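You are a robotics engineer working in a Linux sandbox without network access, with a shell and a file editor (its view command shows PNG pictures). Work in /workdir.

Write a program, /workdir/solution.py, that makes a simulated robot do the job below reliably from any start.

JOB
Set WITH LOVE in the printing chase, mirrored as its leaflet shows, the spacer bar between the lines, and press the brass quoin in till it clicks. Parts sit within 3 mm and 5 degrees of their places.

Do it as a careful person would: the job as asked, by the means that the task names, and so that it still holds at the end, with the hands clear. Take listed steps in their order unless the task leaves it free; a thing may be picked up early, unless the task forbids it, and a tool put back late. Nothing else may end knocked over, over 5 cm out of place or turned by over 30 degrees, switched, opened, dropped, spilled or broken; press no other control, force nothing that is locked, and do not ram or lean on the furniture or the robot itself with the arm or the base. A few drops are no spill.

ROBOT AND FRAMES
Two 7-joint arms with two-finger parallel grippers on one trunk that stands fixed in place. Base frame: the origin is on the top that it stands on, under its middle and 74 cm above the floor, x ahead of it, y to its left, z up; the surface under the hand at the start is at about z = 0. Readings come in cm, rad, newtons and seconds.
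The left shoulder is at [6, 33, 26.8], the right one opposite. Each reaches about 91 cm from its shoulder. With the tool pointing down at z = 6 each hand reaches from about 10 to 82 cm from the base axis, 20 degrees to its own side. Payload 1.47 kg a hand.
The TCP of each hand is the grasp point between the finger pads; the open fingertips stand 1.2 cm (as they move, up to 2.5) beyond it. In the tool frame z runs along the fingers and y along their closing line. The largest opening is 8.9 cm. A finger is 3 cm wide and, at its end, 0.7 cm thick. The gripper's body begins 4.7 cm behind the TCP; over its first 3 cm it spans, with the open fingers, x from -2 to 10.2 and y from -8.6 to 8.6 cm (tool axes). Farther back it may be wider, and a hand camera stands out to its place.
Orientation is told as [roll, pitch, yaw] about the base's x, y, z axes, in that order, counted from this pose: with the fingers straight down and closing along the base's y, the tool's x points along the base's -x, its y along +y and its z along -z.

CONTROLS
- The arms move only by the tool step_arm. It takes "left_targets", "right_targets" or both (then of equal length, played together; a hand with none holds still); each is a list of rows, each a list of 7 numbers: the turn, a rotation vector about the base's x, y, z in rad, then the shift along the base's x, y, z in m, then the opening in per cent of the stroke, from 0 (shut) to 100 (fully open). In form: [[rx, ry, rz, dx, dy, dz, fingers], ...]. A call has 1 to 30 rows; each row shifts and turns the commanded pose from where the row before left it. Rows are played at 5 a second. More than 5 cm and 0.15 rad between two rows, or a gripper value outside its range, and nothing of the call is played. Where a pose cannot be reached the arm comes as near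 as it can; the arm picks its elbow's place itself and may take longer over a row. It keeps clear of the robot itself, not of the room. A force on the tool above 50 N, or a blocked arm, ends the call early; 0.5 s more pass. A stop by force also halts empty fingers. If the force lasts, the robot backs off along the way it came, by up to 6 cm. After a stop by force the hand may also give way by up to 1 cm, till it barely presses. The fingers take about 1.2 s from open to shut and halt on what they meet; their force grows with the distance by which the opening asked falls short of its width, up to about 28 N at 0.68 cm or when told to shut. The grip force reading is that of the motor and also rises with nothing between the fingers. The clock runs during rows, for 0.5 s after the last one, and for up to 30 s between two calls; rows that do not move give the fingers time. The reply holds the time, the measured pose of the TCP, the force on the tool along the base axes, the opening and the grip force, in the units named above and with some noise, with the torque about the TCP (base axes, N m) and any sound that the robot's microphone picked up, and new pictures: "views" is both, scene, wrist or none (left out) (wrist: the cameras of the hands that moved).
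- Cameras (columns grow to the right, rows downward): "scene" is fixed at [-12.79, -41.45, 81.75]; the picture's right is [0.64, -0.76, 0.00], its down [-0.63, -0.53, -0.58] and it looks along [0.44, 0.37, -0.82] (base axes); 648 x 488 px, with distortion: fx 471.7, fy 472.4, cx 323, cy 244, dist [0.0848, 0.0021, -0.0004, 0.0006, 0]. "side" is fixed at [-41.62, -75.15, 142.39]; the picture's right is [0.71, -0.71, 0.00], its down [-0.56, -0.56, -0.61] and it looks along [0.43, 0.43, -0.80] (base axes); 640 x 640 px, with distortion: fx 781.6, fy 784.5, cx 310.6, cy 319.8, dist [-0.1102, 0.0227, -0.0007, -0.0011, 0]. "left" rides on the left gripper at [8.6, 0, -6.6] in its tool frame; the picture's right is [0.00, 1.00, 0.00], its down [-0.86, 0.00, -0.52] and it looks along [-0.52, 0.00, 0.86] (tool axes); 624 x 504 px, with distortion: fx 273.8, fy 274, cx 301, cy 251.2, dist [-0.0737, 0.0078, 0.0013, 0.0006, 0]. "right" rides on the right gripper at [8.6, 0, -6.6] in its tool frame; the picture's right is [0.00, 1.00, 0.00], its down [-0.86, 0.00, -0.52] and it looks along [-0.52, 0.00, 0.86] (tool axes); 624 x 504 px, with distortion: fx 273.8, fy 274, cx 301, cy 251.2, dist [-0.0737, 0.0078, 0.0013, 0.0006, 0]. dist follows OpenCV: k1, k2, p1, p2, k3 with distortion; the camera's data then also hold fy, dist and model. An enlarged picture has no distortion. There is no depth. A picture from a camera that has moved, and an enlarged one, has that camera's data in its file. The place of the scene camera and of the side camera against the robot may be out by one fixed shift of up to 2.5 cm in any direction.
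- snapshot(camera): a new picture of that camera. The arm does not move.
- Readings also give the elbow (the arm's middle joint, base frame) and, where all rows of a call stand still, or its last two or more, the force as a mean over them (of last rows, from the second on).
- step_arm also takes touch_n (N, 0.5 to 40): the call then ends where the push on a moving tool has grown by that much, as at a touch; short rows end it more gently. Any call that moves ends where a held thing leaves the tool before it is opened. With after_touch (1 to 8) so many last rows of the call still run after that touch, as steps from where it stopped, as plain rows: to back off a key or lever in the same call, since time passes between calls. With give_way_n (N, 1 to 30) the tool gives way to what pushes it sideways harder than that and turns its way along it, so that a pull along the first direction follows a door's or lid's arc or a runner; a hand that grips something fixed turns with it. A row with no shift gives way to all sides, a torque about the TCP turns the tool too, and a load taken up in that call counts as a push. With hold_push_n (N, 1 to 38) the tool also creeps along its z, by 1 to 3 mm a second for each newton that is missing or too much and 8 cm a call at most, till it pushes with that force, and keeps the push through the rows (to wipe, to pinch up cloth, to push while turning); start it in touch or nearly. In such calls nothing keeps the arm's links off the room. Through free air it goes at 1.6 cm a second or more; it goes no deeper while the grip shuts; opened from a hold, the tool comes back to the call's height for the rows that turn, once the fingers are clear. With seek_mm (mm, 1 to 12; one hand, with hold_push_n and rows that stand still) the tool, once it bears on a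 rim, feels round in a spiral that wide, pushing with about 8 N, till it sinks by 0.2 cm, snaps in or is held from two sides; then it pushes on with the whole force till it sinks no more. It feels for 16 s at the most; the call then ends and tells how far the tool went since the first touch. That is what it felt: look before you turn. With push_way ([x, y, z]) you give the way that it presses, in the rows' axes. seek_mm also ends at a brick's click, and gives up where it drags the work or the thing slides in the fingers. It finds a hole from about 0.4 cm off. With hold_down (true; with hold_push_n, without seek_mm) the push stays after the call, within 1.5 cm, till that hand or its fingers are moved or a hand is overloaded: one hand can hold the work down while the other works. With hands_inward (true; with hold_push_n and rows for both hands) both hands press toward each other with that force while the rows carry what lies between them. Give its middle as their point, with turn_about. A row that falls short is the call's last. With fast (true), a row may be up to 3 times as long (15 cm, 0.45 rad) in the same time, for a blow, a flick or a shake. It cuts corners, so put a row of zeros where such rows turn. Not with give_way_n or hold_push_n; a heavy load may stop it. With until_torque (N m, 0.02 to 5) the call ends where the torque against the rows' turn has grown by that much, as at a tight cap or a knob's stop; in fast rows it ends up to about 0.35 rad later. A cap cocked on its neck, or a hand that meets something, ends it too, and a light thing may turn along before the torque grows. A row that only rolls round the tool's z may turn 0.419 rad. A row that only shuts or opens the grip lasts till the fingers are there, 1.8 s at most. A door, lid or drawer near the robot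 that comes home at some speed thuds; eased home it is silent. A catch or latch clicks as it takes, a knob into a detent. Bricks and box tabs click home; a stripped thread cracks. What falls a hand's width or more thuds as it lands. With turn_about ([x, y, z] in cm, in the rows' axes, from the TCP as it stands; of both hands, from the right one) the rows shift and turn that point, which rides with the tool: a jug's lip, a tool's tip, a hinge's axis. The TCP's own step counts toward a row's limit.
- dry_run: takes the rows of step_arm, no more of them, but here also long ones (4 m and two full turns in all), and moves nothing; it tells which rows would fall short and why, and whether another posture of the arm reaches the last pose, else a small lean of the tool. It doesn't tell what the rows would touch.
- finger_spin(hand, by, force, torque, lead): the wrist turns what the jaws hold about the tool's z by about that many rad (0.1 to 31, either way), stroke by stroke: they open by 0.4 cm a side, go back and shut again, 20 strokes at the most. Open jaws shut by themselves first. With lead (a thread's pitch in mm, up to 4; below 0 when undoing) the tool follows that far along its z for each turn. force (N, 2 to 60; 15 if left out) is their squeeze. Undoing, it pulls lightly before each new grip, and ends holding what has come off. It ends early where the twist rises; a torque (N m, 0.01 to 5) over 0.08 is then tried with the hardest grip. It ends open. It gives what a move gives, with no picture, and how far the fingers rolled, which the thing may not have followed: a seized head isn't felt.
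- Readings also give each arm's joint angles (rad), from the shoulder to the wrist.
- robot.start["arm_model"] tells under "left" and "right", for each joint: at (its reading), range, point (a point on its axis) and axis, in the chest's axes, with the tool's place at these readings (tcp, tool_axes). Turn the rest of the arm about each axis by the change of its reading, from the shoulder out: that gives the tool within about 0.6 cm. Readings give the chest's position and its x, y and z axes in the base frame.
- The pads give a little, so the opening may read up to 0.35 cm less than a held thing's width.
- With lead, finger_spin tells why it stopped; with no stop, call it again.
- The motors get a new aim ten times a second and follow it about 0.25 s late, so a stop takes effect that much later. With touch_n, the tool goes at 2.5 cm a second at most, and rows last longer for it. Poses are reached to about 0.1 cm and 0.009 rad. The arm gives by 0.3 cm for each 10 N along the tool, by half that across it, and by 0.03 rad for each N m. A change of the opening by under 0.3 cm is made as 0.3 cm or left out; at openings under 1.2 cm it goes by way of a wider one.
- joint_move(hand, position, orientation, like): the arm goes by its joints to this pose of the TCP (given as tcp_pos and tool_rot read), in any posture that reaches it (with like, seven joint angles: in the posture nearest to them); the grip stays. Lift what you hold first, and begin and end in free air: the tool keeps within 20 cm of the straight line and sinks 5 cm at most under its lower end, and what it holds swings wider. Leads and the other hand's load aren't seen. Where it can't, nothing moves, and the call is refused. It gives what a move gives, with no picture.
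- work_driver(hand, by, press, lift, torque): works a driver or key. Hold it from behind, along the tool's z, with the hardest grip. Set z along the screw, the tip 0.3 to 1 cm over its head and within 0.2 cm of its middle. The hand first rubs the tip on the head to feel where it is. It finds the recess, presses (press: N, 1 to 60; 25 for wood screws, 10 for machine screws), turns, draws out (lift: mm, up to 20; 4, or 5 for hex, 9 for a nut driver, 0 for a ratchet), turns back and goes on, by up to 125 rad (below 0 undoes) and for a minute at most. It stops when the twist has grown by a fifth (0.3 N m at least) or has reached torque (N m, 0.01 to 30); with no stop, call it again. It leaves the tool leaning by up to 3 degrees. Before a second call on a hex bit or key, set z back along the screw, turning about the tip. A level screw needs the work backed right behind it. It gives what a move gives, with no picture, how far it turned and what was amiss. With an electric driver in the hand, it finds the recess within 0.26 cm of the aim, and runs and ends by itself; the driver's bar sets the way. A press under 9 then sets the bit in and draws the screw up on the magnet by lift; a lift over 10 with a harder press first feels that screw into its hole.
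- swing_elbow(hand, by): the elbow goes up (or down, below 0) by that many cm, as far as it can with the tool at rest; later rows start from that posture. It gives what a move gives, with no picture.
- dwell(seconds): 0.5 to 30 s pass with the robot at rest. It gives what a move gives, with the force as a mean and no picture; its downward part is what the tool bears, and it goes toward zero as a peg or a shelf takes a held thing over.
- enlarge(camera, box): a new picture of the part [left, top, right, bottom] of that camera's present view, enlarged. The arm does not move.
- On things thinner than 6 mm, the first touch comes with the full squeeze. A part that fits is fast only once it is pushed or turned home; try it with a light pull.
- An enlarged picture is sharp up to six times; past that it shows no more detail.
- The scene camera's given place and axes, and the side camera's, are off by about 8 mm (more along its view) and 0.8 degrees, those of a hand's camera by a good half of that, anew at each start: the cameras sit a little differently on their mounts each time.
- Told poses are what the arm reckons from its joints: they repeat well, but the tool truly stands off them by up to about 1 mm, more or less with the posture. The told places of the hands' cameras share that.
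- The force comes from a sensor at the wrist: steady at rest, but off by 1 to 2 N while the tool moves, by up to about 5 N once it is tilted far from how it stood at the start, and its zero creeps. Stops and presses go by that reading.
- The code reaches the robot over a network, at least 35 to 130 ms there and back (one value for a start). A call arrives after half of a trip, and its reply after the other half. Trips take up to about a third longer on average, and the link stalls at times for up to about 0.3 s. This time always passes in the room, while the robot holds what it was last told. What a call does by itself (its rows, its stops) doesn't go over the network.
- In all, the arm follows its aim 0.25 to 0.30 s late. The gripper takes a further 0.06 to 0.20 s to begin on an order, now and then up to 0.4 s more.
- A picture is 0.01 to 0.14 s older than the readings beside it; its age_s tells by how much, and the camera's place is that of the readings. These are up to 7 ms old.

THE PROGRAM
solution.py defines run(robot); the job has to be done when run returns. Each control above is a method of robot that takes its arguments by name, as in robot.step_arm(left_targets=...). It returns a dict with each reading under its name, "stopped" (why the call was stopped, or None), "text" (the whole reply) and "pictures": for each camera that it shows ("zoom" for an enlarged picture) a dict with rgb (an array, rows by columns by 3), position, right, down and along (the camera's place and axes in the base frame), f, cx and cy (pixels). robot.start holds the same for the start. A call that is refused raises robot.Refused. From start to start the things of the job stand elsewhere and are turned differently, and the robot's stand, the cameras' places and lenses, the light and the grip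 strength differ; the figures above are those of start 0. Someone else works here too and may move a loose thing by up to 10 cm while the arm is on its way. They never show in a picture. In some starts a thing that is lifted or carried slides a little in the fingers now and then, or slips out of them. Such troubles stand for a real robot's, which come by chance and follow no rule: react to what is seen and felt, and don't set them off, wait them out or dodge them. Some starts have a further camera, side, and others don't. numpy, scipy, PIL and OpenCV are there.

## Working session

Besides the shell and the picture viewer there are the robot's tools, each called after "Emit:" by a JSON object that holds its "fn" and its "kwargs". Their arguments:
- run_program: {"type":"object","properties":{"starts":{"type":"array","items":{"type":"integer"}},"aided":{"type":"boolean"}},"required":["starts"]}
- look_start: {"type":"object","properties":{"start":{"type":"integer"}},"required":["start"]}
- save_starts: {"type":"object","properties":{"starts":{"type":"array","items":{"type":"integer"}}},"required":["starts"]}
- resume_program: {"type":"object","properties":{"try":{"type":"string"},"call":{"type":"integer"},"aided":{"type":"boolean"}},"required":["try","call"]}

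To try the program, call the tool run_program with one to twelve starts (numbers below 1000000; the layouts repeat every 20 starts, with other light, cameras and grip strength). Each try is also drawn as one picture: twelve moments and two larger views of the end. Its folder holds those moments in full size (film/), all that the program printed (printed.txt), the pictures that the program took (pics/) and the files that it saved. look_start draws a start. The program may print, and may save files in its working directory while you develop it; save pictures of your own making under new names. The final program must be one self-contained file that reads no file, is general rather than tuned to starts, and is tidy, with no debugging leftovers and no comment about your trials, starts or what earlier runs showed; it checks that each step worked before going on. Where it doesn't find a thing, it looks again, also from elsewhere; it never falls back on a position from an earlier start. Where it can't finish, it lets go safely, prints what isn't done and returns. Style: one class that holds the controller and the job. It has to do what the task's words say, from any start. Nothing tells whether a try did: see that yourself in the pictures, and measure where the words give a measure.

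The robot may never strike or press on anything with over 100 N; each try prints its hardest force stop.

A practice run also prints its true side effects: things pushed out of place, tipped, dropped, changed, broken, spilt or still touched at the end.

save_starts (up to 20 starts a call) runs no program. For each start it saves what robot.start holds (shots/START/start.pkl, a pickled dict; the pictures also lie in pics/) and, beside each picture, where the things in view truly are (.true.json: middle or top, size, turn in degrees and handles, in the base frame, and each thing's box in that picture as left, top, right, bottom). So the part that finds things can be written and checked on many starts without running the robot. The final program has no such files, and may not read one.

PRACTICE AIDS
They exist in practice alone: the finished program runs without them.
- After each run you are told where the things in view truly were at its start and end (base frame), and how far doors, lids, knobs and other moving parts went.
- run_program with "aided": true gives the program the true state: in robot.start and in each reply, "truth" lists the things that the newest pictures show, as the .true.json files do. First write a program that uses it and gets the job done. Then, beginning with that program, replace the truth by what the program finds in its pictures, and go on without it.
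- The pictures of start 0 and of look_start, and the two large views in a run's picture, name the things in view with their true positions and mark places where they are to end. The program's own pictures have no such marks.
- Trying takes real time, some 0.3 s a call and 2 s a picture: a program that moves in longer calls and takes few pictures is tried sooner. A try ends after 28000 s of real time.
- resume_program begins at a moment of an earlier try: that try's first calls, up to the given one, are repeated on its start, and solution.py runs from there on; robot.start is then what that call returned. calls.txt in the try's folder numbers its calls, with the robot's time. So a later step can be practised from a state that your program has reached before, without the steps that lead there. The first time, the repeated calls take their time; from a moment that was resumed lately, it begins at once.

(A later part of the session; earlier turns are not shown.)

```bash
cd /workdir; ls; ls runs | tail -20; wc -l src/*; cat src/e_robot.py
```

```text
__pycache__
ba.py
build.sh
cal.pkl
cal0_left.pkl
cal0_right.pkl
dev_collect.py
devlog.py
fitchase.py
geo.py
kin.py
mont.py
off.py
pics
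replay.py
runs
shots
show.py
solution.py
src
start0
sv.py
t1.py
t10.py
t11.py
t12.py
t13.py
t2.py
t3.py
t4.py
t5.py
t6.py
t7.py
t8.py
t9.py
v
007_start121
007_start142
007_start163
007_start185
007_start206
007_start228
007_start252
007_start274
007_start295
007_start316
007_start339
008_start142
009_start142
009_start4
009_start7
010_start7
011_start142
011_start16
011_start4
011_start7
  183 src/a_geometry.py
  257 src/b_pictures.py
  282 src/c_parts.py
  163 src/d_grips.py
  677 src/e_robot.py
 1562 total


class Typesetter:
    """The controller and the job."""

    def __init__(self, robot):
        self.robot = robot
        self.now = robot.start
        self.aim = {hand: self.tool(hand) for hand in SIDE}
        self.jaws = {hand: STROKE for hand in SIDE}
        self.mount = {hand: np.eye(4) for hand in SIDE}
        self.shoulder = {hand: np.add(robot.start["arm_model"][hand]["point"][0], robot.start["chest position"])
                         for hand in SIDE}
        self.white = {}
        self.chase = self.board = self.leaflet = None
        self.parts, self.doubts, self.last_seen = [], [], {}
        self.active = self.held = None
        self.locked = False
        self.fumbles = Counter()

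    # ------------------------------------------------------------ moving

    def tool(self, hand):
        axes = Rotation.from_euler("xyz", self.now[f"{hand}_tool_rot"]).as_matrix()
        return frame(self.now[f"{hand}_tcp_pos"], axes @ FINGERS_DOWN)

    def bearing(self, hand, pose):
        way = pose[:3, 3] - self.shoulder[hand]
        return np.arctan2(way[1], way[0])

    def wrist_angle(self, hand, pose):
        """About what the last joint reads at this pose with the elbow up."""
        return SIDE[hand] * (yaw_and_lean(pose)[0] - self.bearing(hand, pose)) % (2 * np.pi) - np.pi

    def path(self, hand, goals, pace, swing=0.14):
        """Poses at most pace and swing apart, turning the way round that the wrist allows."""
        poses, wrist = [self.aim[hand]], self.now[f"{hand}_joint angles"][6]
        for goal in goals:
            start = poses[-1]
            (yaw, lean), (end_yaw, end_lean) = yaw_and_lean(start), yaw_and_lean(goal)
            spin, sweep = ((angle + np.pi) % (2 * np.pi) - np.pi for angle in (
                end_yaw - yaw, self.bearing(hand, goal) - self.bearing(hand, start)))
            wrist += SIDE[hand] * (spin - sweep)
            if abs(wrist) > np.pi and abs(spin) + abs(sweep) > 0.3:
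                spin -= SIDE[hand] * np.sign(wrist) * 2 * np.pi
                wrist -= np.sign(wrist) * 2 * np.pi
            way = goal[:3, 3] - start[:3, 3]
            count = int(max(np.linalg.norm(way) / pace, (abs(spin) + np.linalg.norm(end_lean - lean)) / swing)) + 1
            poses += [frame(start[:3, 3] + share * way, turn(lean + share * (end_lean - lean)) @ tool_axes(yaw + share * spin))
                      for share in np.arange(1, count + 1) / count]
        return poses

    def rows(self, hand, poses):
        steps = [difference(after, before) for before, after in zip(poses, poses[1:])]
        return [[*step[3:].tolist(), *(step[:3] / 100).tolist(), 100 * self.jaws[hand] / STROKE] for step in steps]

    def reaches(self, hand, goals):
        """Whether the arm can follow these goals from where it stands."""
        rows = self.rows(hand, self.path(hand, goals, 100.0, 1.2))
        try:
            return "fall short" not in self.robot.dry_run(**{f"{hand}_targets": rows})["text"]
        except self.robot.Refused:
            return False

    def move(self, hand, *goals, pace=4.0, **options):
        """Goes through the goals; False if the arm was stopped or fell short."""
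        poses = self.path(hand, goals, pace)
        poses += poses[-1:] * (1 if options else 2)
        for first in range(0, len(poses) - 1, 30):
            piece = poses[first:first + 31]
            self.now = self.robot.step_arm(**{f"{hand}_targets": self.rows(hand, piece)}, **options)
            miss = difference(piece[-1], self.tool(hand))
            if self.now["stopped"] or np.linalg.norm(miss[:3]) > 1.0 or np.linalg.norm(miss[3:]) > 0.06:
                self.aim[hand] = self.tool(hand)
                return False
            self.aim[hand] = piece[-1]
        if not options:
            self.aim[hand] = self.tool(hand)
        return True

    def set_jaws(self, hand, opening):
        self.jaws[hand] = float(np.clip(opening, 0, STROKE))
        self.now = self.robot.step_arm(**{f"{hand}_targets": self.rows(hand, [self.aim[hand]] * 4)})
        return self.now[f"{hand}_opening"]

    def lift(self, hand, height):
        return self.move(hand, shifted(self.aim[hand], max(0.0, height - self.aim[hand][2, 3]) * Z))

    def route(self, start, goal):
        """Goals that lead over the parts; the hand turns over the board, away from leaflet and trunk."""
        ends = [shifted(pose, max(0.0, CARRY_Z - pose[2, 3]) * Z) for pose in (start, goal)]
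        step = difference(*ends)
        if np.linalg.norm(step[:3]) < 7 and np.linalg.norm(step[3:]) < 0.3:
            return [*ends, goal]
        depths = [carry(inverse(self.board), pose[:3, 3])[1] for pose in ends]
        inward = [shifted(pose, (np.clip(depth, -3, 4) - depth) * self.board[:3, 1]) for pose, depth in zip(ends, depths)]
        return [ends[0], *inward, ends[1], goal]

    def travel(self, hand, goal):
        self.use(hand)
        goals = self.route(self.aim[hand], goal)
        return self.reaches(hand, goals) and self.move(hand, *goals)

    def park(self, hand):
        """Takes a hand out to its own side and sets its elbow upright."""
        side = SIDE[hand]
        goal = frame((34, side * 55, 25), tool_axes(side * 2.8))
        self.lift(hand, 12)
        at = self.aim[hand]
        inward = frame((np.clip(at[0, 3], 24, 34), *at[1:3, 3]), at[:3, :3])
        self.jaws[hand] = STROKE
        self.move(hand, inward, shifted(inward, max(0.0, 25 - at[2, 3]) * Z), goal)
        if np.abs(self.now[f"{hand}_joint angles"])[[2, 4]].max() > 0.3 or not np.allclose(self.aim[hand], goal, atol=0.5):
            like = [-side * self.bearing(hand, goal), -0.3, 0, 2.3, 0, 1.2, self.wrist_angle(hand, goal)]
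            try:
                self.now = self.robot.joint_move(hand=hand, position=goal[:3, 3].tolist(),
                                                 orientation=[0, 0, side * 2.8], like=[float(q) for q in like])
                self.aim[hand] = self.tool(hand)
            except self.robot.Refused:
                print(f"The {hand} arm keeps its posture.")
        if self.active == hand:
            self.active = None

    def use(self, hand):
        """Only one hand is over the board at a time."""
        if self.active not in (None, hand):
            self.park(self.active)
        self.active = hand

    # ------------------------------------------------------------ looking

    def look(self, hand, point=None, radius=None):
        """A sharp picture from a hand's camera: of all it sees, or of a ball round a point."""
        lens = self.robot.start["pictures"][hand]
        size = np.array(lens["rgb"].shape[1::-1])
        low, high = np.zeros(2), size
        if point is not None:
            local = carry(inverse(self.tool(hand) @ frame(CAMERA_PLACE, CAMERA_AXES) @ self.mount[hand]), point)
            flat = local[:2] / max(local[2], 1.0)
            bend = np.polyval([lens["dist"][1], lens["dist"][0], 1], flat @ flat) if "dist" in lens else 1.0
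            half = size / size[1] * lens["f"] * radius / max(local[2], 1.0) * np.sqrt(1 + flat @ flat)
            half = np.clip(half, size / 12, size / 2)
            middle = np.clip(flat * bend * lens["f"] + (lens["cx"], lens["cy"]), half, size - half)
            low, high = middle - half, middle + half
        shot = self.robot.enlarge(camera=hand, box=[int(round(edge)) for edge in (*low, *high)])["pictures"]["zoom"]
        told = frame(shot["position"], Rotation.from_matrix(np.c_[shot["right"], shot["down"], shot["along"]]).as_matrix())
        tool, opening = self.tool(hand), self.now[f"{hand}_opening"]
        view = Record(rgb=shot["rgb"], f=shot["f"], centre=np.array([shot["cx"], shot["cy"]]), told=told,
                      pose=told @ self.mount[hand], tool=tool,
                      fingers=finger_boxes(tool, opening + 0.1) + hand_boxes(tool, opening)[:1])
        if hand in self.white:
            view.labels, view.warmth = materials(view.rgb, self.white[hand])
        return view

    def vantage(self, point, yaw, distance, slant):
        """The tool's pose whose camera sees a point, slant off the vertical, clear of the fingers."""
        axes = tool_axes(yaw, 0.36 - slant)
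        return frame(point - axes @ (CAMERA_PLACE + distance * np.array([-0.35, 0, 0.937])), axes)

    def locate_chase(self):
        for hand, x, y in (("left", 28, 5), ("left", 28, 25), ("right", 28, -15)):
            self.use(hand)
            self.move(hand, self.vantage(np.array([x, y, 0]), SIDE[hand] * np.pi / 2, 37, 0.05))
            rough, _ = spot_chase(self.look(hand), np.array([x, y]), 18, np.radians(np.arange(-180, 180, 5)))
            yaws = np.arctan2(rough[1, 0], rough[0, 0]) + np.radians(np.arange(-4, 5, 2))
            self.chase = find_chase(self.look(hand, rough[:3, 3] + RIM_Z * Z, 12), rough[:3, 3], 2, yaws)
            if self.chase is not None:
                return
        raise RuntimeError("the chase was not found")

    def calibrate(self, hand):
        """Finds how the hand's camera sits, by looking at the chase from all round."""
        self.use(hand)
        middle, heading = self.chase[:3, 3] * (1, 1, 0), np.arctan2(self.chase[1, 0], self.chase[0, 0])
        sights = []
        for height in (15, 19):
            for yaw, aside in ((1.6, -5), (1.6, 5), (0.4, 0), (1.6, 0), (2.9, 0), (4.2, 0)):
                self.move(hand, frame(middle + (aside, 0, height), tool_axes(SIDE[hand] * yaw, 0.1)))
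                view = self.look(hand, middle + RIM_Z * Z, 10)
                seen = find_chase(view, middle, 2, [heading])
                if seen is not None:
                    sights.append((view.told, inverse(view.pose) @ seen))
            if len(sights) >= 5:
                self.mount[hand], chase, misfit = solve_mount(sights)
                if misfit < 1.5:
                    self.shift_chase(chase)
                    self.board = chase
                    self.move(hand, frame(middle + 19 * Z, tool_axes(SIDE[hand] * 1.6, 0.1)))
                    self.white[hand] = board_colour(self.look(hand), chase)
                    return
        raise RuntimeError(f"the {hand} camera could not be calibrated")

    def locate_leaflet(self, hand):
        heading = np.arctan2(self.board[1, 1], self.board[0, 1])
        views = []
        for aside in (-9, 7, -2, -16, 12):
            goal = frame(carry(self.board, (aside * SIDE[hand], -2, 21)), tool_axes(heading + SIDE[hand] * 0.15, -0.25))
            if self.travel(hand, goal):
                view = self.look(hand, carry(self.board, (0, 26, 8)), 24)
                for other in views:
                    self.leaflet = find_leaflet(other, view)
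                    if self.leaflet is not None:
                        return
                views.append(view)
        print("The leaflet was not made out; keeping clear of the table behind the board.")
        self.leaflet = box(self.board @ frame((0, 18, 0), turn(np.pi / 3 * X)), (-35, 0, -0.4), (35, LEAFLET[1], 0))

    def shift_chase(self, chase):
        """Takes a new pose of the chase, and the parts in it along."""
        for part in self.parts:
            if self.in_chase(part.pose[:3, 3]):
                part.pose = chase @ inverse(self.chase) @ part.pose
        self.chase = chase

    def in_chase(self, point):
        return (np.abs(carry(inverse(self.chase), point)[:2]) < WELL).all()

    def recheck_chase(self, hand, held=()):
        """Sees the chase anew from where the hand is; False if it isn't there."""
        view = self.look(hand, self.chase[:3, 3] + RIM_Z * Z, 10)
        hiders = [block(part, 0.1) for part in self.parts] + list(held)
        chase, share = fit_chase(view, self.chase, np.repeat([0.2, 0.01], 3), hiders)
        if share > 0.6:
            self.shift_chase(chase)
        return share > 0.6

    # ------------------------------------------------------------ knowing the parts

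    def obstacles(self, but=None):
        board = box(self.board, (*BOARD_MIDDLE - BOARD, -1), (*BOARD_MIDDLE + BOARD, BOARD_Z))
        return [TABLE, board, self.leaflet, *chase_boxes(self.chase), *(block(part) for part in self.parts if part is not but)]

    def level_under(self, part):
        """The height of the table, the board or the chase's bed: the highest that lies under this part."""
        solid = box(part.pose, -SHAPES[part.name].half + 0.2, SHAPES[part.name].half - 0.2)
        for base, middle, half, height in ((self.chase, 0, BED, self.chase[2, 3] + BED_Z), (self.board, BOARD_MIDDLE, BOARD, BOARD_Z)):
            if clearance([solid], [box(base, (*middle - half, -9), (*middle + half, 9))]) < 0:
                return height
        return 0.0

    def sight(self, view, solid, but=None):
        """A picture with the pixels in which nothing known hides this box."""
        hiders = [(pose, half + 0.05) for pose, half in self.obstacles(but)[1:]]
        return view, open_view(view, in_front(view.pose[:3, 3], solid, view.fingers + hiders))

    def unexplained(self, view):
        """The pixels with the colour of a part that nothing known accounts for."""
        sheet, half = self.leaflet
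        known = [block(part, 0.2) for part in self.parts] + [box(sheet, 2.5 * Y - half, half)]
        for (left, right, near, far), z in ((NAME_PLATE, RIM_Z), (BRASS_STRIP, BED_Z)):
            known.append(box(self.chase, (left - 0.25, near - 0.25, z), (right + 0.25, far + 0.25, z + 0.1)))
        return (view.labels > 0) & (open_view(view, known + view.fingers) > 0)

    def forget(self, part):
        self.parts = [other for other in self.parts if other is not part]
        self.last_seen[part.name] = part.pose[:3, 3]

    def note(self, part):
        """A part that is seen replaces what was known of it and of its place."""
        for other in self.parts:
            if part.sure and other.sure and other.name == part.name or clearance([block(part)], [block(other)]) < -0.6:
                self.forget(other)
        self.parts.append(part)

    def recheck(self, hand, part):
        """Brings a part's pose up to date, or forgets it if it isn't there."""
        view = self.look(hand, part.pose[:3, 3], np.linalg.norm(block(part)[1]) + 1.2)
        sights = [self.sight(view, block(part), part)]
        fit = fit_part(sights, part.name, part.pose)
        if fit.found and (fit.share > 0.6 or fit.sure):
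< truncated lines 334-444 >
...art.name, option.grip, option.setting, spot, SIDE[hand] * yaw)
            moved = Record(name=part.name, pose=pose, sure=True)
            if min(room(pose @ option.grip, option.opening, obstacles[2:]), clearance([block(moved)], obstacles[2:])) > 1.0:
                if any(onward.gap >= ROOMY and abs(self.wrist_angle(hand, pose @ onward.grip)) < 2.4
                       for onward in takings(moved, obstacles, (SET, RIGHT))):
                    yield pose

    def plan(self, part, may_set):
        """The hand, the grip and the destination for a part's next move."""
        obstacles = self.obstacles(part)
        onward = (SET, RIGHT) if may_set else ()
        for aims, least in ((onward, ROOMY), ((MOVE,), ROOMY), ((*onward, MOVE), -0.8)):
            options = [option for option in takings(part, obstacles, aims) if option.gap >= least]
            for hand in self.hands_for(part.pose[:3, 3]) if options else ():
                self.use(hand)
                tried = set()
                if aims == onward:
                    options.sort(key=lambda option: -option.merit - option.aim + 0.15 * self.strain(hand, part, option))
                for option in options:
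                    tool, kind = part.pose @ option.grip, (option.aim, *np.round(option.grip[:3, :3], 1).flat, *np.ravel(option.setting))
                    if kind in tried:
                        continue
                    tried.add(kind)
                    fetch = [*self.route(self.aim[hand], backed(tool, 6)), tool]
                    if not self.reaches(hand, fetch):
                        continue
                    for target in islice(self.destinations(hand, part, option), 3):
                        end = target @ option.grip
                        if self.reaches(hand, [*fetch, *self.route(tool, end)]):
                            return hand, option, target
        raise RuntimeError(f"no hand can take the {part.name}")

    def strain(self, hand, part, option):
        """How near to the end of its travel the wrist comes with this grip."""
        poses = [part.pose] + [self.chase @ inverse(option.setting)] if option.aim == SET else [part.pose]
        return sum(max(0.0, abs(self.wrist_angle(hand, pose @ option.grip)) - 1.8) for pose in poses)

    # ------------------------------------------------------------ picking and putting

    def pick(self, part, may_set):
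        """Takes a part; gives the hand, the option and the destination, or None if it didn't come."""
        for _ in range(3):
            hand, option, target = self.plan(part, may_set)
            planned = part.pose
            self.jaws[hand] = option.opening
            if not self.travel(hand, backed(planned @ option.grip, 6)):
                self.park(hand)
                continue
            if self.in_chase(planned[:3, 3]):
                self.recheck_chase(hand)
            self.scan(hand, planned[:3, 3], 8)
            if not any(other is part for other in self.parts):
                return None
            tool, step = part.pose @ option.grip, difference(part.pose, planned)
            if (np.linalg.norm(step[:3]) < 1.0 and np.linalg.norm(step[3:]) < 0.15
                    and room(tool, option.opening, self.obstacles(part)) > min(option.gap, ROOMY) - 0.12):
                break
        else:
            return None
        self.move(hand, backed(tool, 3))
        down = self.move(hand, tool, pace=0.5, touch_n=6) or np.linalg.norm(difference(tool, self.tool(hand))[:3]) < 0.2
        width = grip_width(part.name, option.grip)
        if down and self.set_jaws(hand, width - 1.0) > width - 0.6:
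            self.forget(part)
            self.held = Record(name=part.name, sure=part.sure, grip=option.grip, width=width)
            self.move(hand, backed(tool, 2.5), pace=1.0)
            self.lift(hand, CARRY_Z)
            if self.see_held(hand):
                return hand, option, target
        else:
            self.set_jaws(hand, option.opening)
            self.move(hand, backed(self.aim[hand], 6), pace=2.0)
            self.scan(hand, planned[:3, 3], 12)
        return None

    def see_held(self, hand):
        """Measures how the part sits in the fingers; False if it has left them."""
        held, shape = self.held, SHAPES[self.held.name]
        expected = self.tool(hand) @ inverse(held.grip)
        self.last_seen[held.name] = expected[:3, 3] * (1, 1, 0)
        if self.now[f"{hand}_opening"] < held.width - 0.7:
            self.held = None
            return False
        view = self.look(hand, expected[:3, 3], np.linalg.norm(shape.half) + 1.2)
        sights = [self.sight(view, (expected, shape.half))]
        axes = np.kron(np.eye(2), view.tool[:3, :3])
        spread = axes @ np.diag(1 / np.square([0.5, 0.15, 0.5, 0.02, 0.3, 0.02])) @ axes.T
        slid = np.array([nudged(expected, axes @ (x, 0, z, 0, tip, 0)) for x, z, tip in product(
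            np.arange(-1.2, 1.3, 0.3), np.arange(-0.6, 1.0, 0.3), np.arange(-0.6, 0.7, 0.2))])
        rays, seen = patch(*sights[0], expected[:3, 3], np.linalg.norm(shape.half) + 1.0, 0.15)
        likeliest = slid[gain(appearance(shape, slid, view.pose[:3, 3], rays), as_shown(shape, seen)).argmax()]
        fit = max((fit_part(sights, held.name, pose, spread) for pose in (expected, likeliest)), key=lambda fit: (fit.found, fit.match))
        held.seen = fit.found
        if fit.found:
            held.grip = inverse(fit.pose) @ view.tool
        return True

    def feel(self, hand, way, length, force=6):
        """Goes gently along a way till it touches, then takes the load off; gives how far short it stopped."""
        goal = shifted(self.aim[hand], max(length, 0.0) * way)
        self.move(hand, goal, pace=0.3, touch_n=force)
        short = (goal[:3, 3] - self.tool(hand)[:3, 3]) @ way
        if short > 0.04:
            past = (self.aim[hand][:3, 3] - self.tool(hand)[:3, 3]) @ way
            self.move(hand, shifted(self.aim[hand], -(past + (0.08 if way[2] < -0.7 else 0.02)) * way))
        return short

    def lower(self, hand, end, legs, height):
        """Follows a way in to the tool's end pose, stopping height above it; False if it is blocked."""
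        for axis, stop in legs:
            way = self.chase[:3, :3] @ axis
            at = (self.aim[hand][:3, 3] - end[:3, 3]) @ way
            if axis is not Z:
                self.feel(hand, way, stop - at)
            elif self.feel(hand, -way, at - max(stop, height)) > 0.5:
                return False
        return True

    def let_go(self, hand):
        """Opens just enough to free the part, rises, and looks at how it lies."""
        held, self.held = self.held, None
        part = Record(name=held.name, sure=held.sure, pose=self.tool(hand) @ inverse(held.grip))
        self.set_jaws(hand, held.width + 0.5)
        self.move(hand, backed(self.aim[hand], 2.5), pace=1.0)
        self.jaws[hand] = STROKE
        self.move(hand, backed(self.aim[hand], 5))
        self.parts.append(part)
        if self.in_chase(part.pose[:3, 3]):
            self.recheck_chase(hand)
        self.scan(hand, part.pose[:3, 3], 4)

    def set_in(self, hand, twin):
        """Brings the held part to its place in the chase; False if it is still in the hand."""
        held = self.held
        start, legs = way_in(held.name, self.is_set("spacer", 1.0))

        def tool_at(shift):
            return self.chase @ shifted(PLACES[held.name], shift) @ inverse(twin) @ held.grip

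        for _ in range(3):
            arrived = self.travel(hand, tool_at(start))
            if not self.see_held(hand):
                return True
            if not arrived:
                continue
            if not held.seen or not self.recheck_chase(hand, [(self.tool(hand) @ inverse(held.grip), SHAPES[held.name].half + 0.1)]):
                break
            height = release_height(tool_at(start * (Y if held.name == "spacer" else 0 * Y)), held.width, self.obstacles())
            if height > (0.45 if self.fumbles[held.name] < 2 else 1.1):
                break
            if self.move(hand, tool_at(start)) and self.lower(hand, tool_at(0), legs, height):
                if self.now[f"{hand}_opening"] > held.width - 0.7:
                    self.let_go(hand)
                    return True
            self.lift(hand, tool_at(start)[2, 3])
        self.fumbles[held.name] += 1
        return False

    def set_aside(self, hand, target=None):
        """Puts the held part down on the board, at the target or at any free spot."""
        held = self.held
        if target is None:
            up = max((sign * axis for axis in np.eye(3) for sign in (1, -1)), key=lambda up: -up @ held.grip[:3, 2])
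            poses = [resting(held.name, held.grip, up, spot, SIDE[hand] * yaw)
                     for spot, yaw in product(self.free_spots(hand, None), (1.57, 3.14, 0.8))]
            target = max(poses, key=lambda pose: min(1.5, room(pose @ held.grip, held.width + 1, self.obstacles()[2:]),
                                                     clearance([(pose, SHAPES[held.name].half)], self.obstacles()[2:])))
        arrived = self.travel(hand, shifted(target @ held.grip, 4 * Z))
        if self.see_held(hand):
            end = target @ held.grip
            if arrived:
                self.move(hand, shifted(end, 3 * Z))
            self.feel(hand, -Z, self.aim[hand][2, 3] - end[2, 3] + 0.2)
            self.let_go(hand)

    # ------------------------------------------------------------ the job

    def is_set(self, name, leeway=0.25):
        part = self.named(name)
        if part is None:
            return False
        pose = inverse(self.chase) @ part.pose
        if name == "quoin" and not self.locked:
            pose = shifted(pose, -np.clip(pose[2, 3] - PLACES[name][2, 3], 0, 0.8) * Z)
        away, askew = misplacement(name, pose)
        return away < leeway and askew < 0.06

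    def review(self, hand):
        """Looks at the chase and all that is in it."""
        self.jaws[hand] = STROKE
        yaw = np.arctan2(self.chase[1, 0], self.chase[0, 0]) + np.pi * (hand == "left")
        if self.travel(hand, self.vantage(self.chase[:3, 3], yaw, 24, 0.1)):
            self.recheck_chase(hand)
            self.scan(hand, self.chase[:3, 3], 9)

    def push_spacer(self, hand):
        """Slides the spacer up to the first line with the shut fingers."""
        pose = inverse(self.chase) @ self.named("spacer").pose
        near = (corners((pose, SHAPES["spacer"].half))[:, 1].min() - WELL[1]) / 2
        tool = self.chase @ frame((PLACES["spacer"][0, 3], near, 2.0 + fingertip(0)), tool_axes(np.pi * (hand == "left")))
        self.jaws[hand] = 0.0
        if self.travel(hand, shifted(tool, 3 * Z)) and self.feel(hand, -Z, self.aim[hand][2, 3] - tool[2, 3]) < 0.2:
            self.feel(hand, self.chase[:3, 1], PLACES["spacer"][1, 3] - SHAPES["spacer"].half[1] - 0.5 - near)
            self.move(hand, shifted(self.aim[hand], -0.3 * self.chase[:3, 1]))
        self.lift(hand, CARRY_Z)
        self.review(hand)

    def press_quoin(self):
        """Presses on the quoin's top with the shut fingers, harder each time, till it clicks."""
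        top = self.named("quoin").pose[2, 3] + SHAPES["quoin"].half[2]
        hand = "left"
        tool = self.chase @ frame((PLACES["quoin"][0, 3] - 1.0, 0, 0), tool_axes(np.pi))
        tool[2, 3] = top + fingertip(0)
        self.jaws[hand] = 0.0
        if self.travel(hand, shifted(tool, 1.5 * Z)):
            self.move(hand, shifted(tool, -0.5 * Z), pace=0.3, touch_n=4)
            for force in (15, 25, 35):
                if self.heard_click():
                    break
                self.now = self.robot.step_arm(**{f"{hand}_targets": self.rows(hand, [self.aim[hand]] * 11)}, hold_push_n=force)
                self.aim[hand] = self.tool(hand)
            self.locked = self.heard_click()
        self.lift(hand, CARRY_Z)
        self.review(hand)

    def heard_click(self):
        return "click" in self.now["text"]

    def in_the_way(self, name):
        """The part in the chase that has to leave first, before this one can be set; None if there is none."""
        line = next((line for line in LINES if name in line), LINES[0] if name == "spacer" else "")
        later = [*line[line.find(name) + 1:] * (name != "spacer"), "quoin"]
        well = box(self.chase, (*-WELL, BED_Z), (*WELL, 7))
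        inside = [part for part in self.parts if clearance([block(part)], [well]) < -0.1 and part is not self.named(name)]
        strays = [part for part in inside if not (part.sure and part.name in ORDER and self.is_set(part.name, 1.0))]
        followers = [part for other in later[::-1] for part in inside if part.name == other]
        return next(iter(sorted(strays, key=lambda part: -part.pose[2, 3]) + followers), None)

    def advance(self, name):
        """Makes one move toward getting a part into its place."""
        blocker = self.in_the_way(name)
        part = blocker or self.find(name)
        taken = part and self.pick(part, may_set=not blocker)
        if taken:
            hand, option, target = taken
            if option.aim != SET:
                self.set_aside(hand, target)
            elif not self.set_in(hand, option.setting):
                self.set_aside(hand)
            elif name == "spacer" and self.named(name) and self.in_chase(self.named(name).pose[:3, 3]):
                self.push_spacer(hand)

    def prepare(self):
        self.park("right")
        self.park("left")
        self.locate_chase()
        self.calibrate("left")
        self.locate_leaflet("left")
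        for aside in (-4, -30):
            self.survey(carry(self.board, (aside, -2, 0)), 35, 24)
        self.calibrate("right")
        for aside in (10, 30):
            self.survey(carry(self.board, (aside, -2, 0)), 35, 24)

    def undone(self):
        return [name for name in ORDER if not self.is_set(name)]

    def work(self):
        self.prepare()
        attempts = Counter()
        while self.undone() or not self.locked:
            name = next(iter(self.undone()), "the press")
            attempts[name] += 1
            if attempts[name] > 6:
                raise RuntimeError(f"too many attempts at {name}")
            if name in ORDER:
                self.advance(name)
            else:
                self.press_quoin()

    def run(self):
        try:
            self.work()
        except (RuntimeError, self.robot.Refused) as trouble:
            print(f"Stopped: {trouble}.")
            if self.held:
                self.set_aside(self.active)
        if self.active:
            self.park(self.active)
        if self.chase is None or self.undone() or not self.locked:
            print("Not set:", ", ".join(self.undone()) or "nothing", "- the quoin is", "locked." if self.locked else "not locked.")
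        else:
            print("WITH LOVE is set and the quoin is locked.")


def run(robot):
    Typesetter(robot).run()
```

```bash
cd /workdir; sed -n 275,392p src/e_robot.py; cat devlog.py
```

```text
    def examine(self, hand, point, radius):
        """Works out which parts make up a coloured patch: glyphs first, then plain blocks."""
        view = self.look(hand, point, radius + 1.5)
        for colours, names, least in (((INK,), LETTERS, 0.7), ((BROWN,), ["spacer"], 4), ((WOOD, BRASS), LETTERS + ["quoin"], 3)):
            for pixel, place, _ in patches(view, self.unexplained(view) & np.isin(view.labels, colours), least):
                if np.linalg.norm(place - point) < radius + 1:
                    sights = [self.sight(view, (frame(place), np.full(3, 0.5)))]
                    ground = BED_Z if self.in_chase(place) else BOARD_Z / 2
                    part = best_fit(sights, [guess for name in names
                                             for guess in guesses(*sights[0], name, pixel, INK in colours, ground)])
                    if part.found and not part.sure:
                        part = best_fit(sights, look_alikes(sights, part))
                    if part.found and part.share > 0.75:
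                        self.note(seated(sights, part, self.level_under(part)))

    def scan(self, hand, middle, radius):
        """Brings all that lies within radius of a point up to date, from where the hand is."""
        def near(point):
            return np.linalg.norm((point - middle)[:2]) < radius and point[0] > -3

        for part in [part for part in self.parts if near(part.pose[:3, 3])]:
            self.recheck(hand, part)
        view = self.look(hand)
        for _, point, size in patches(view, self.unexplained(view), 2.5):
            if near(point) and size < 12:
                self.examine(hand, point, size)
        self.doubts += [point for _, point, size in patches(view, self.unexplained(view), 2.5) if near(point) and size < 12]

    def hands_for(self, point):
        return sorted(SIDE, key=lambda hand: -SIDE[hand] * (point[1] + 2 * SIDE.get(self.active, 0)))

    def survey(self, point, distance, radius, swing=0.0):
        """Looks straight down on a point, or from as near to that as a hand gets."""
        middle = self.board[:3, 3] + (point - self.board[:3, 3]) @ self.board[:3, 0] * self.board[:3, 0]
        hands = [hand for hand in self.hands_for(point) if hand in self.white]
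        for hand, share, extra in product(hands, (0, 0.5, 1), (0, 0.8)):
            goal = self.vantage(point + share * (middle - point), SIDE[hand] * (np.pi / 2 + swing + extra), distance, 0.05)
            self.jaws[hand] = STROKE
            if room(goal, STROKE, self.obstacles()) > 2 and self.travel(hand, goal):
                return self.scan(hand, point, radius)

    def inspect(self, part):
        """Looks at a block from its sides, to learn what it is and where it has its top."""
        middle, sights = part.pose[:3, 3], []
        hand = self.hands_for(middle)[0]
        ways = [sign * axis for axis in part.pose[:3, :3].T for sign in (1, -1) if abs(axis[2]) < 0.7]
        for way in sorted(ways, key=lambda way: -abs(way @ part.pose[:3, 2]) - 0.1 * way @ part.pose[:3, 2]):
            goal = self.vantage(middle, np.arctan2(-way[1], -way[0]), 21, 0.7)
            if room(goal, STROKE, self.obstacles()) > 2 and self.travel(hand, goal):
                sights.append(self.sight(self.look(hand, middle, np.linalg.norm(block(part)[1]) + 1.2), block(part), part))
                fit = best_fit(sights, look_alikes(sights, part))
                if fit.sure:
                    break
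        if sights:
            self.forget(part)
            if fit.found:
                self.note(seated(sights, fit, self.level_under(fit)))

    def named(self, name):
        return next((part for part in self.parts if part.name == name and part.sure), None)

    def blanks(self, name):
        """The blocks that may turn out to be this part, the likeliest first."""
        unlike = {other: np.abs(SHAPES[other].half - SHAPES[name].half).max() for other in SHAPES}
        return sorted((part for part in self.parts if not part.sure and unlike[part.name] < 0.35), key=lambda part: unlike[part.name])

    def search_spots(self):
        """Where to look for a part: at what is unexplained, then over all the table, from several sides."""
        for point in [self.doubts.pop() for _ in self.doubts[:4]]:
            if clearance([(frame(point), np.zeros(3))], [block(part) for part in self.parts]) > 0.5:
                yield point, 24, 6, 0.7
        for swing, depth in ((0.0, 0), (0.9, -12), (-0.5, 8)):
            for aside in (0, -20, -40, 20, 40):
                yield carry(self.board, (aside, depth, 0)), 35, 28, swing

    def find(self, name):
        """The part, or a block that may be it."""
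        if not self.named(name) and name in self.last_seen:
            self.survey(self.last_seen.pop(name), 26, 16)
        spots = self.search_spots()
        while not self.named(name) and not self.blanks(name):
            spot = next(spots, None)
            if spot is None:
                raise RuntimeError(f"the {name} was not found")
            self.survey(*spot)
        for part in self.blanks(name):
            if not self.named(name):
                self.inspect(part)
        return self.named(name) or next(iter(self.blanks(name)), None)

    # ------------------------------------------------------------ planning

    def free_spots(self, hand, part):
        """Spots on the hand's side of the board, the roomiest first."""
        spots = [carry(self.board, (-SIDE[hand] * x, y, 2)) for x in range(14, 29, 2) for y in range(-5, 9, 2)]
        gaps = separation([(frame(spot), np.zeros(3)) for spot in spots], self.obstacles(part)[2:])[0].min(1)
        return [spots[k] for k in np.argsort(-gaps, kind="stable")[:24:3]]

    def destinations(self, hand, part, option):
        """Where the part may go with this grip: to its place, or to a spot from which the job goes on."""
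        if option.aim == SET:
            yield self.chase @ PLACES[part.name] @ inverse(option.setting)
            return
        obstacles = self.obstacles(part)
        for spot, yaw in product(self.free_spots(hand, part), (1.57, 2.35, 3.14, 0.8, 3.9, 4.7)):
            pose = resting(part.name, option.grip, option.setting, spot, SIDE[hand] * yaw)
            moved = Record(name=part.name, pose=pose, sure=True)
            if min(room(pose @ option.grip, option.opening, obstacles[2:]), clearance([block(moved)], obstacles[2:])) > 1.0:
                if any(onward.gap >= ROOMY and abs(self.wrist_angle(hand, pose @ onward.grip)) < 2.4
                       for onward in takings(moved, obstacles, (SET, RIGHT))):
                    yield pose

    def plan(self, part, may_set):
        """The hand, the grip and the destination for a part's next move."""
        obstacles = self.obstacles(part)
        onward = (SET, RIGHT) if may_set else ()
        for aims, least in ((onward, ROOMY), ((MOVE,), ROOMY), ((*onward, MOVE), -0.8)):

# ---- development logging
import pickle as _pk, time as _tm, traceback as _tb, sys as _sys
np.set_printoptions(suppress=True,precision=2,linewidth=200)
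_LOG=[]; _S=[None]; _D=[0]
def _p(*a): print('%6.1f'%_S[0].now['time_s'],' '*_D[0],*a)
def _ps(pose): return '%s yaw %.1f tilt %.1f'%(pose[:3,3],np.degrees(np.arctan2(pose[1,0],pose[0,0])),np.degrees(np.arccos(np.clip(abs(pose[2,2]),-1,1))))
def _f(x):
    if isinstance(x,Record):
        if hasattr(x,'aim'): return '<aim%d open %.1f gap %.2f grip %s>'%(x.aim,x.opening,x.gap,x.grip[:3,3])
        if hasattr(x,'name'): return '<%s%s %s>'%(x.name,'' if x.sure else '?',_ps(x.pose))
    if isinstance(x,np.ndarray) and x.shape==(4,4): return _ps(x)
    if isinstance(x,tuple): return '('+', '.join(map(_f,x))+')'
    if isinstance(x,list): return '[%d]'%len(x)
    if isinstance(x,float): return '%.2f'%x
    return str(x)
_look=Typesetter.look
def _logged(self,hand,point=None,radius=None):
    v=_look(self,hand,point,radius)
    d={k:x for k,x in vars(v).items() if k not in('rgb','labels','warmth')}; d['by']=[_sys._getframe(1).f_code.co_name]; d['point']=point; d['t']=self.now['time_s']; d['hand']=hand
    d['jpg']=cv2.imencode('.jpg',v.rgb,[cv2.IMWRITE_JPEG_QUALITY,95,cv2.IMWRITE_JPEG_SAMPLING_FACTOR,cv2.IMWRITE_JPEG_SAMPLING_FACTOR_444])[1]
    d['parts']=[(p.name,p.pose.copy(),p.sure) for p in self.parts]; d['chase']=self.chase; d['board']=self.board; d['leaflet']=self.leaflet; d['white']=self.white.get(hand)
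    d['held']=self.held and dict(vars(self.held))
    _LOG.append(d); v.n=len(_LOG)-1
    return v
Typesetter.look=_logged
def _wrap(name,after=None,quiet=False):
    fn=getattr(Typesetter,name)
    def w(self,*a,**k):
        if not quiet: _p(name,*map(_f,a))
        _D[0]+=not quiet
        try: r=fn(self,*a,**k)
        finally: _D[0]-=not quiet
        if after: after(self,r,*a,**k)
        return r
    setattr(Typesetter,name,w)
def _aftermove(s,r,hand,*goals,**k):
    t=s.now['text']
    if not r or 'touch_n' in k:
        _p('move',r,(s.now['stopped'] or '')[:28+40*('touch_n' not in k)],'at',carry(inverse(s.chase),s.tool(hand)[:3,3]) if s.chase is not None else '','miss',difference(s.tool(hand),goals[-1])*[1,1,1,57,57,57],'F',s.now[hand+'_ft_force'],'open',s.now[hand+'_opening'])
def _afterheld(s,r,hand):
    _p('held #%d'%(len(_LOG)-1),r,s.held and (getattr(s.held,'seen',None),difference(s.held.grip,_LOG[-1]['held']['grip'])*[1,1,1,57,57,57]),'open',s.now[hand+'_opening'])
def _afterre(s,r,hand,part):
    if not any(p is part for p in s.parts): _p('recheck #%d LOST'%(len(_LOG)-1),_f(part))
    elif s.in_chase(part.pose[:3,3]) and part.name in PLACES: _p('recheck #%d'%(len(_LOG)-1),part.name,'off',min((difference(inverse(s.chase)@part.pose@t,PLACES[part.name]) for t in twins(part.name)),key=lambda d:np.linalg.norm(d[3:]))*[1,1,1,57,57,57])
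for _n in ('advance','inspect','survey','set_in','set_aside','push_spacer','review','press_quoin','park','let_go','calibrate'):
    if hasattr(Typesetter,_n): _wrap(_n,(lambda s,r,*a,**k:_p('->',r)) if _n=='set_in' else None)
_wrap('move',_aftermove,True); _wrap('see_held',_afterheld,True); _wrap('recheck',_afterre,True)
_wrap('plan',lambda s,r,p,m:_p('plan',_f(p),_f(r)),True)
_wrap('note',lambda s,r,p:_p('note #%d'%(len(_LOG)-1),_f(p),'share %.2f'%p.share),True)
_wrap('travel',lambda s,r,h,g:r or _p('travel failed',h,_f(g)),True)
_wrap('recheck_chase',lambda s,r,*a:_p('chase #%d'%(len(_LOG)-1),r,_f(s.chase)),True)
_run=run
_init=Typesetter.__init__
class _Spy:
    def __init__(s,r): s._r=r
    def __getattr__(s,n):
        f=getattr(s._r,n)
        if n!='step_arm': return f
        def g(**k):
            r=f(**k)
            if 'hold_push_n' in k: _p('PUSH',k['hold_push_n'],r['text'].replace('\n',' | ')[:900])
            else:
                for l in r['text'].split('\n'):
                    if any(w in l.lower() for w in('sound','heard','click','thud','microphone')): _p('SOUND',l[:200])
            return r
        return g
def _i(self,robot): _init(self,_Spy(robot)); _S[0]=self
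Typesetter.__init__=_i
def run(robot):
    t0=_tm.process_time()
    try: _run(robot)
    except Exception: print(_tb.format_exc())
    _pk.dump((_LOG,None),open('log.pkl','wb'))
    print('cpu %.0f views %d'%(_tm.process_time()-t0,len(_LOG))); print(' '*3000)
```

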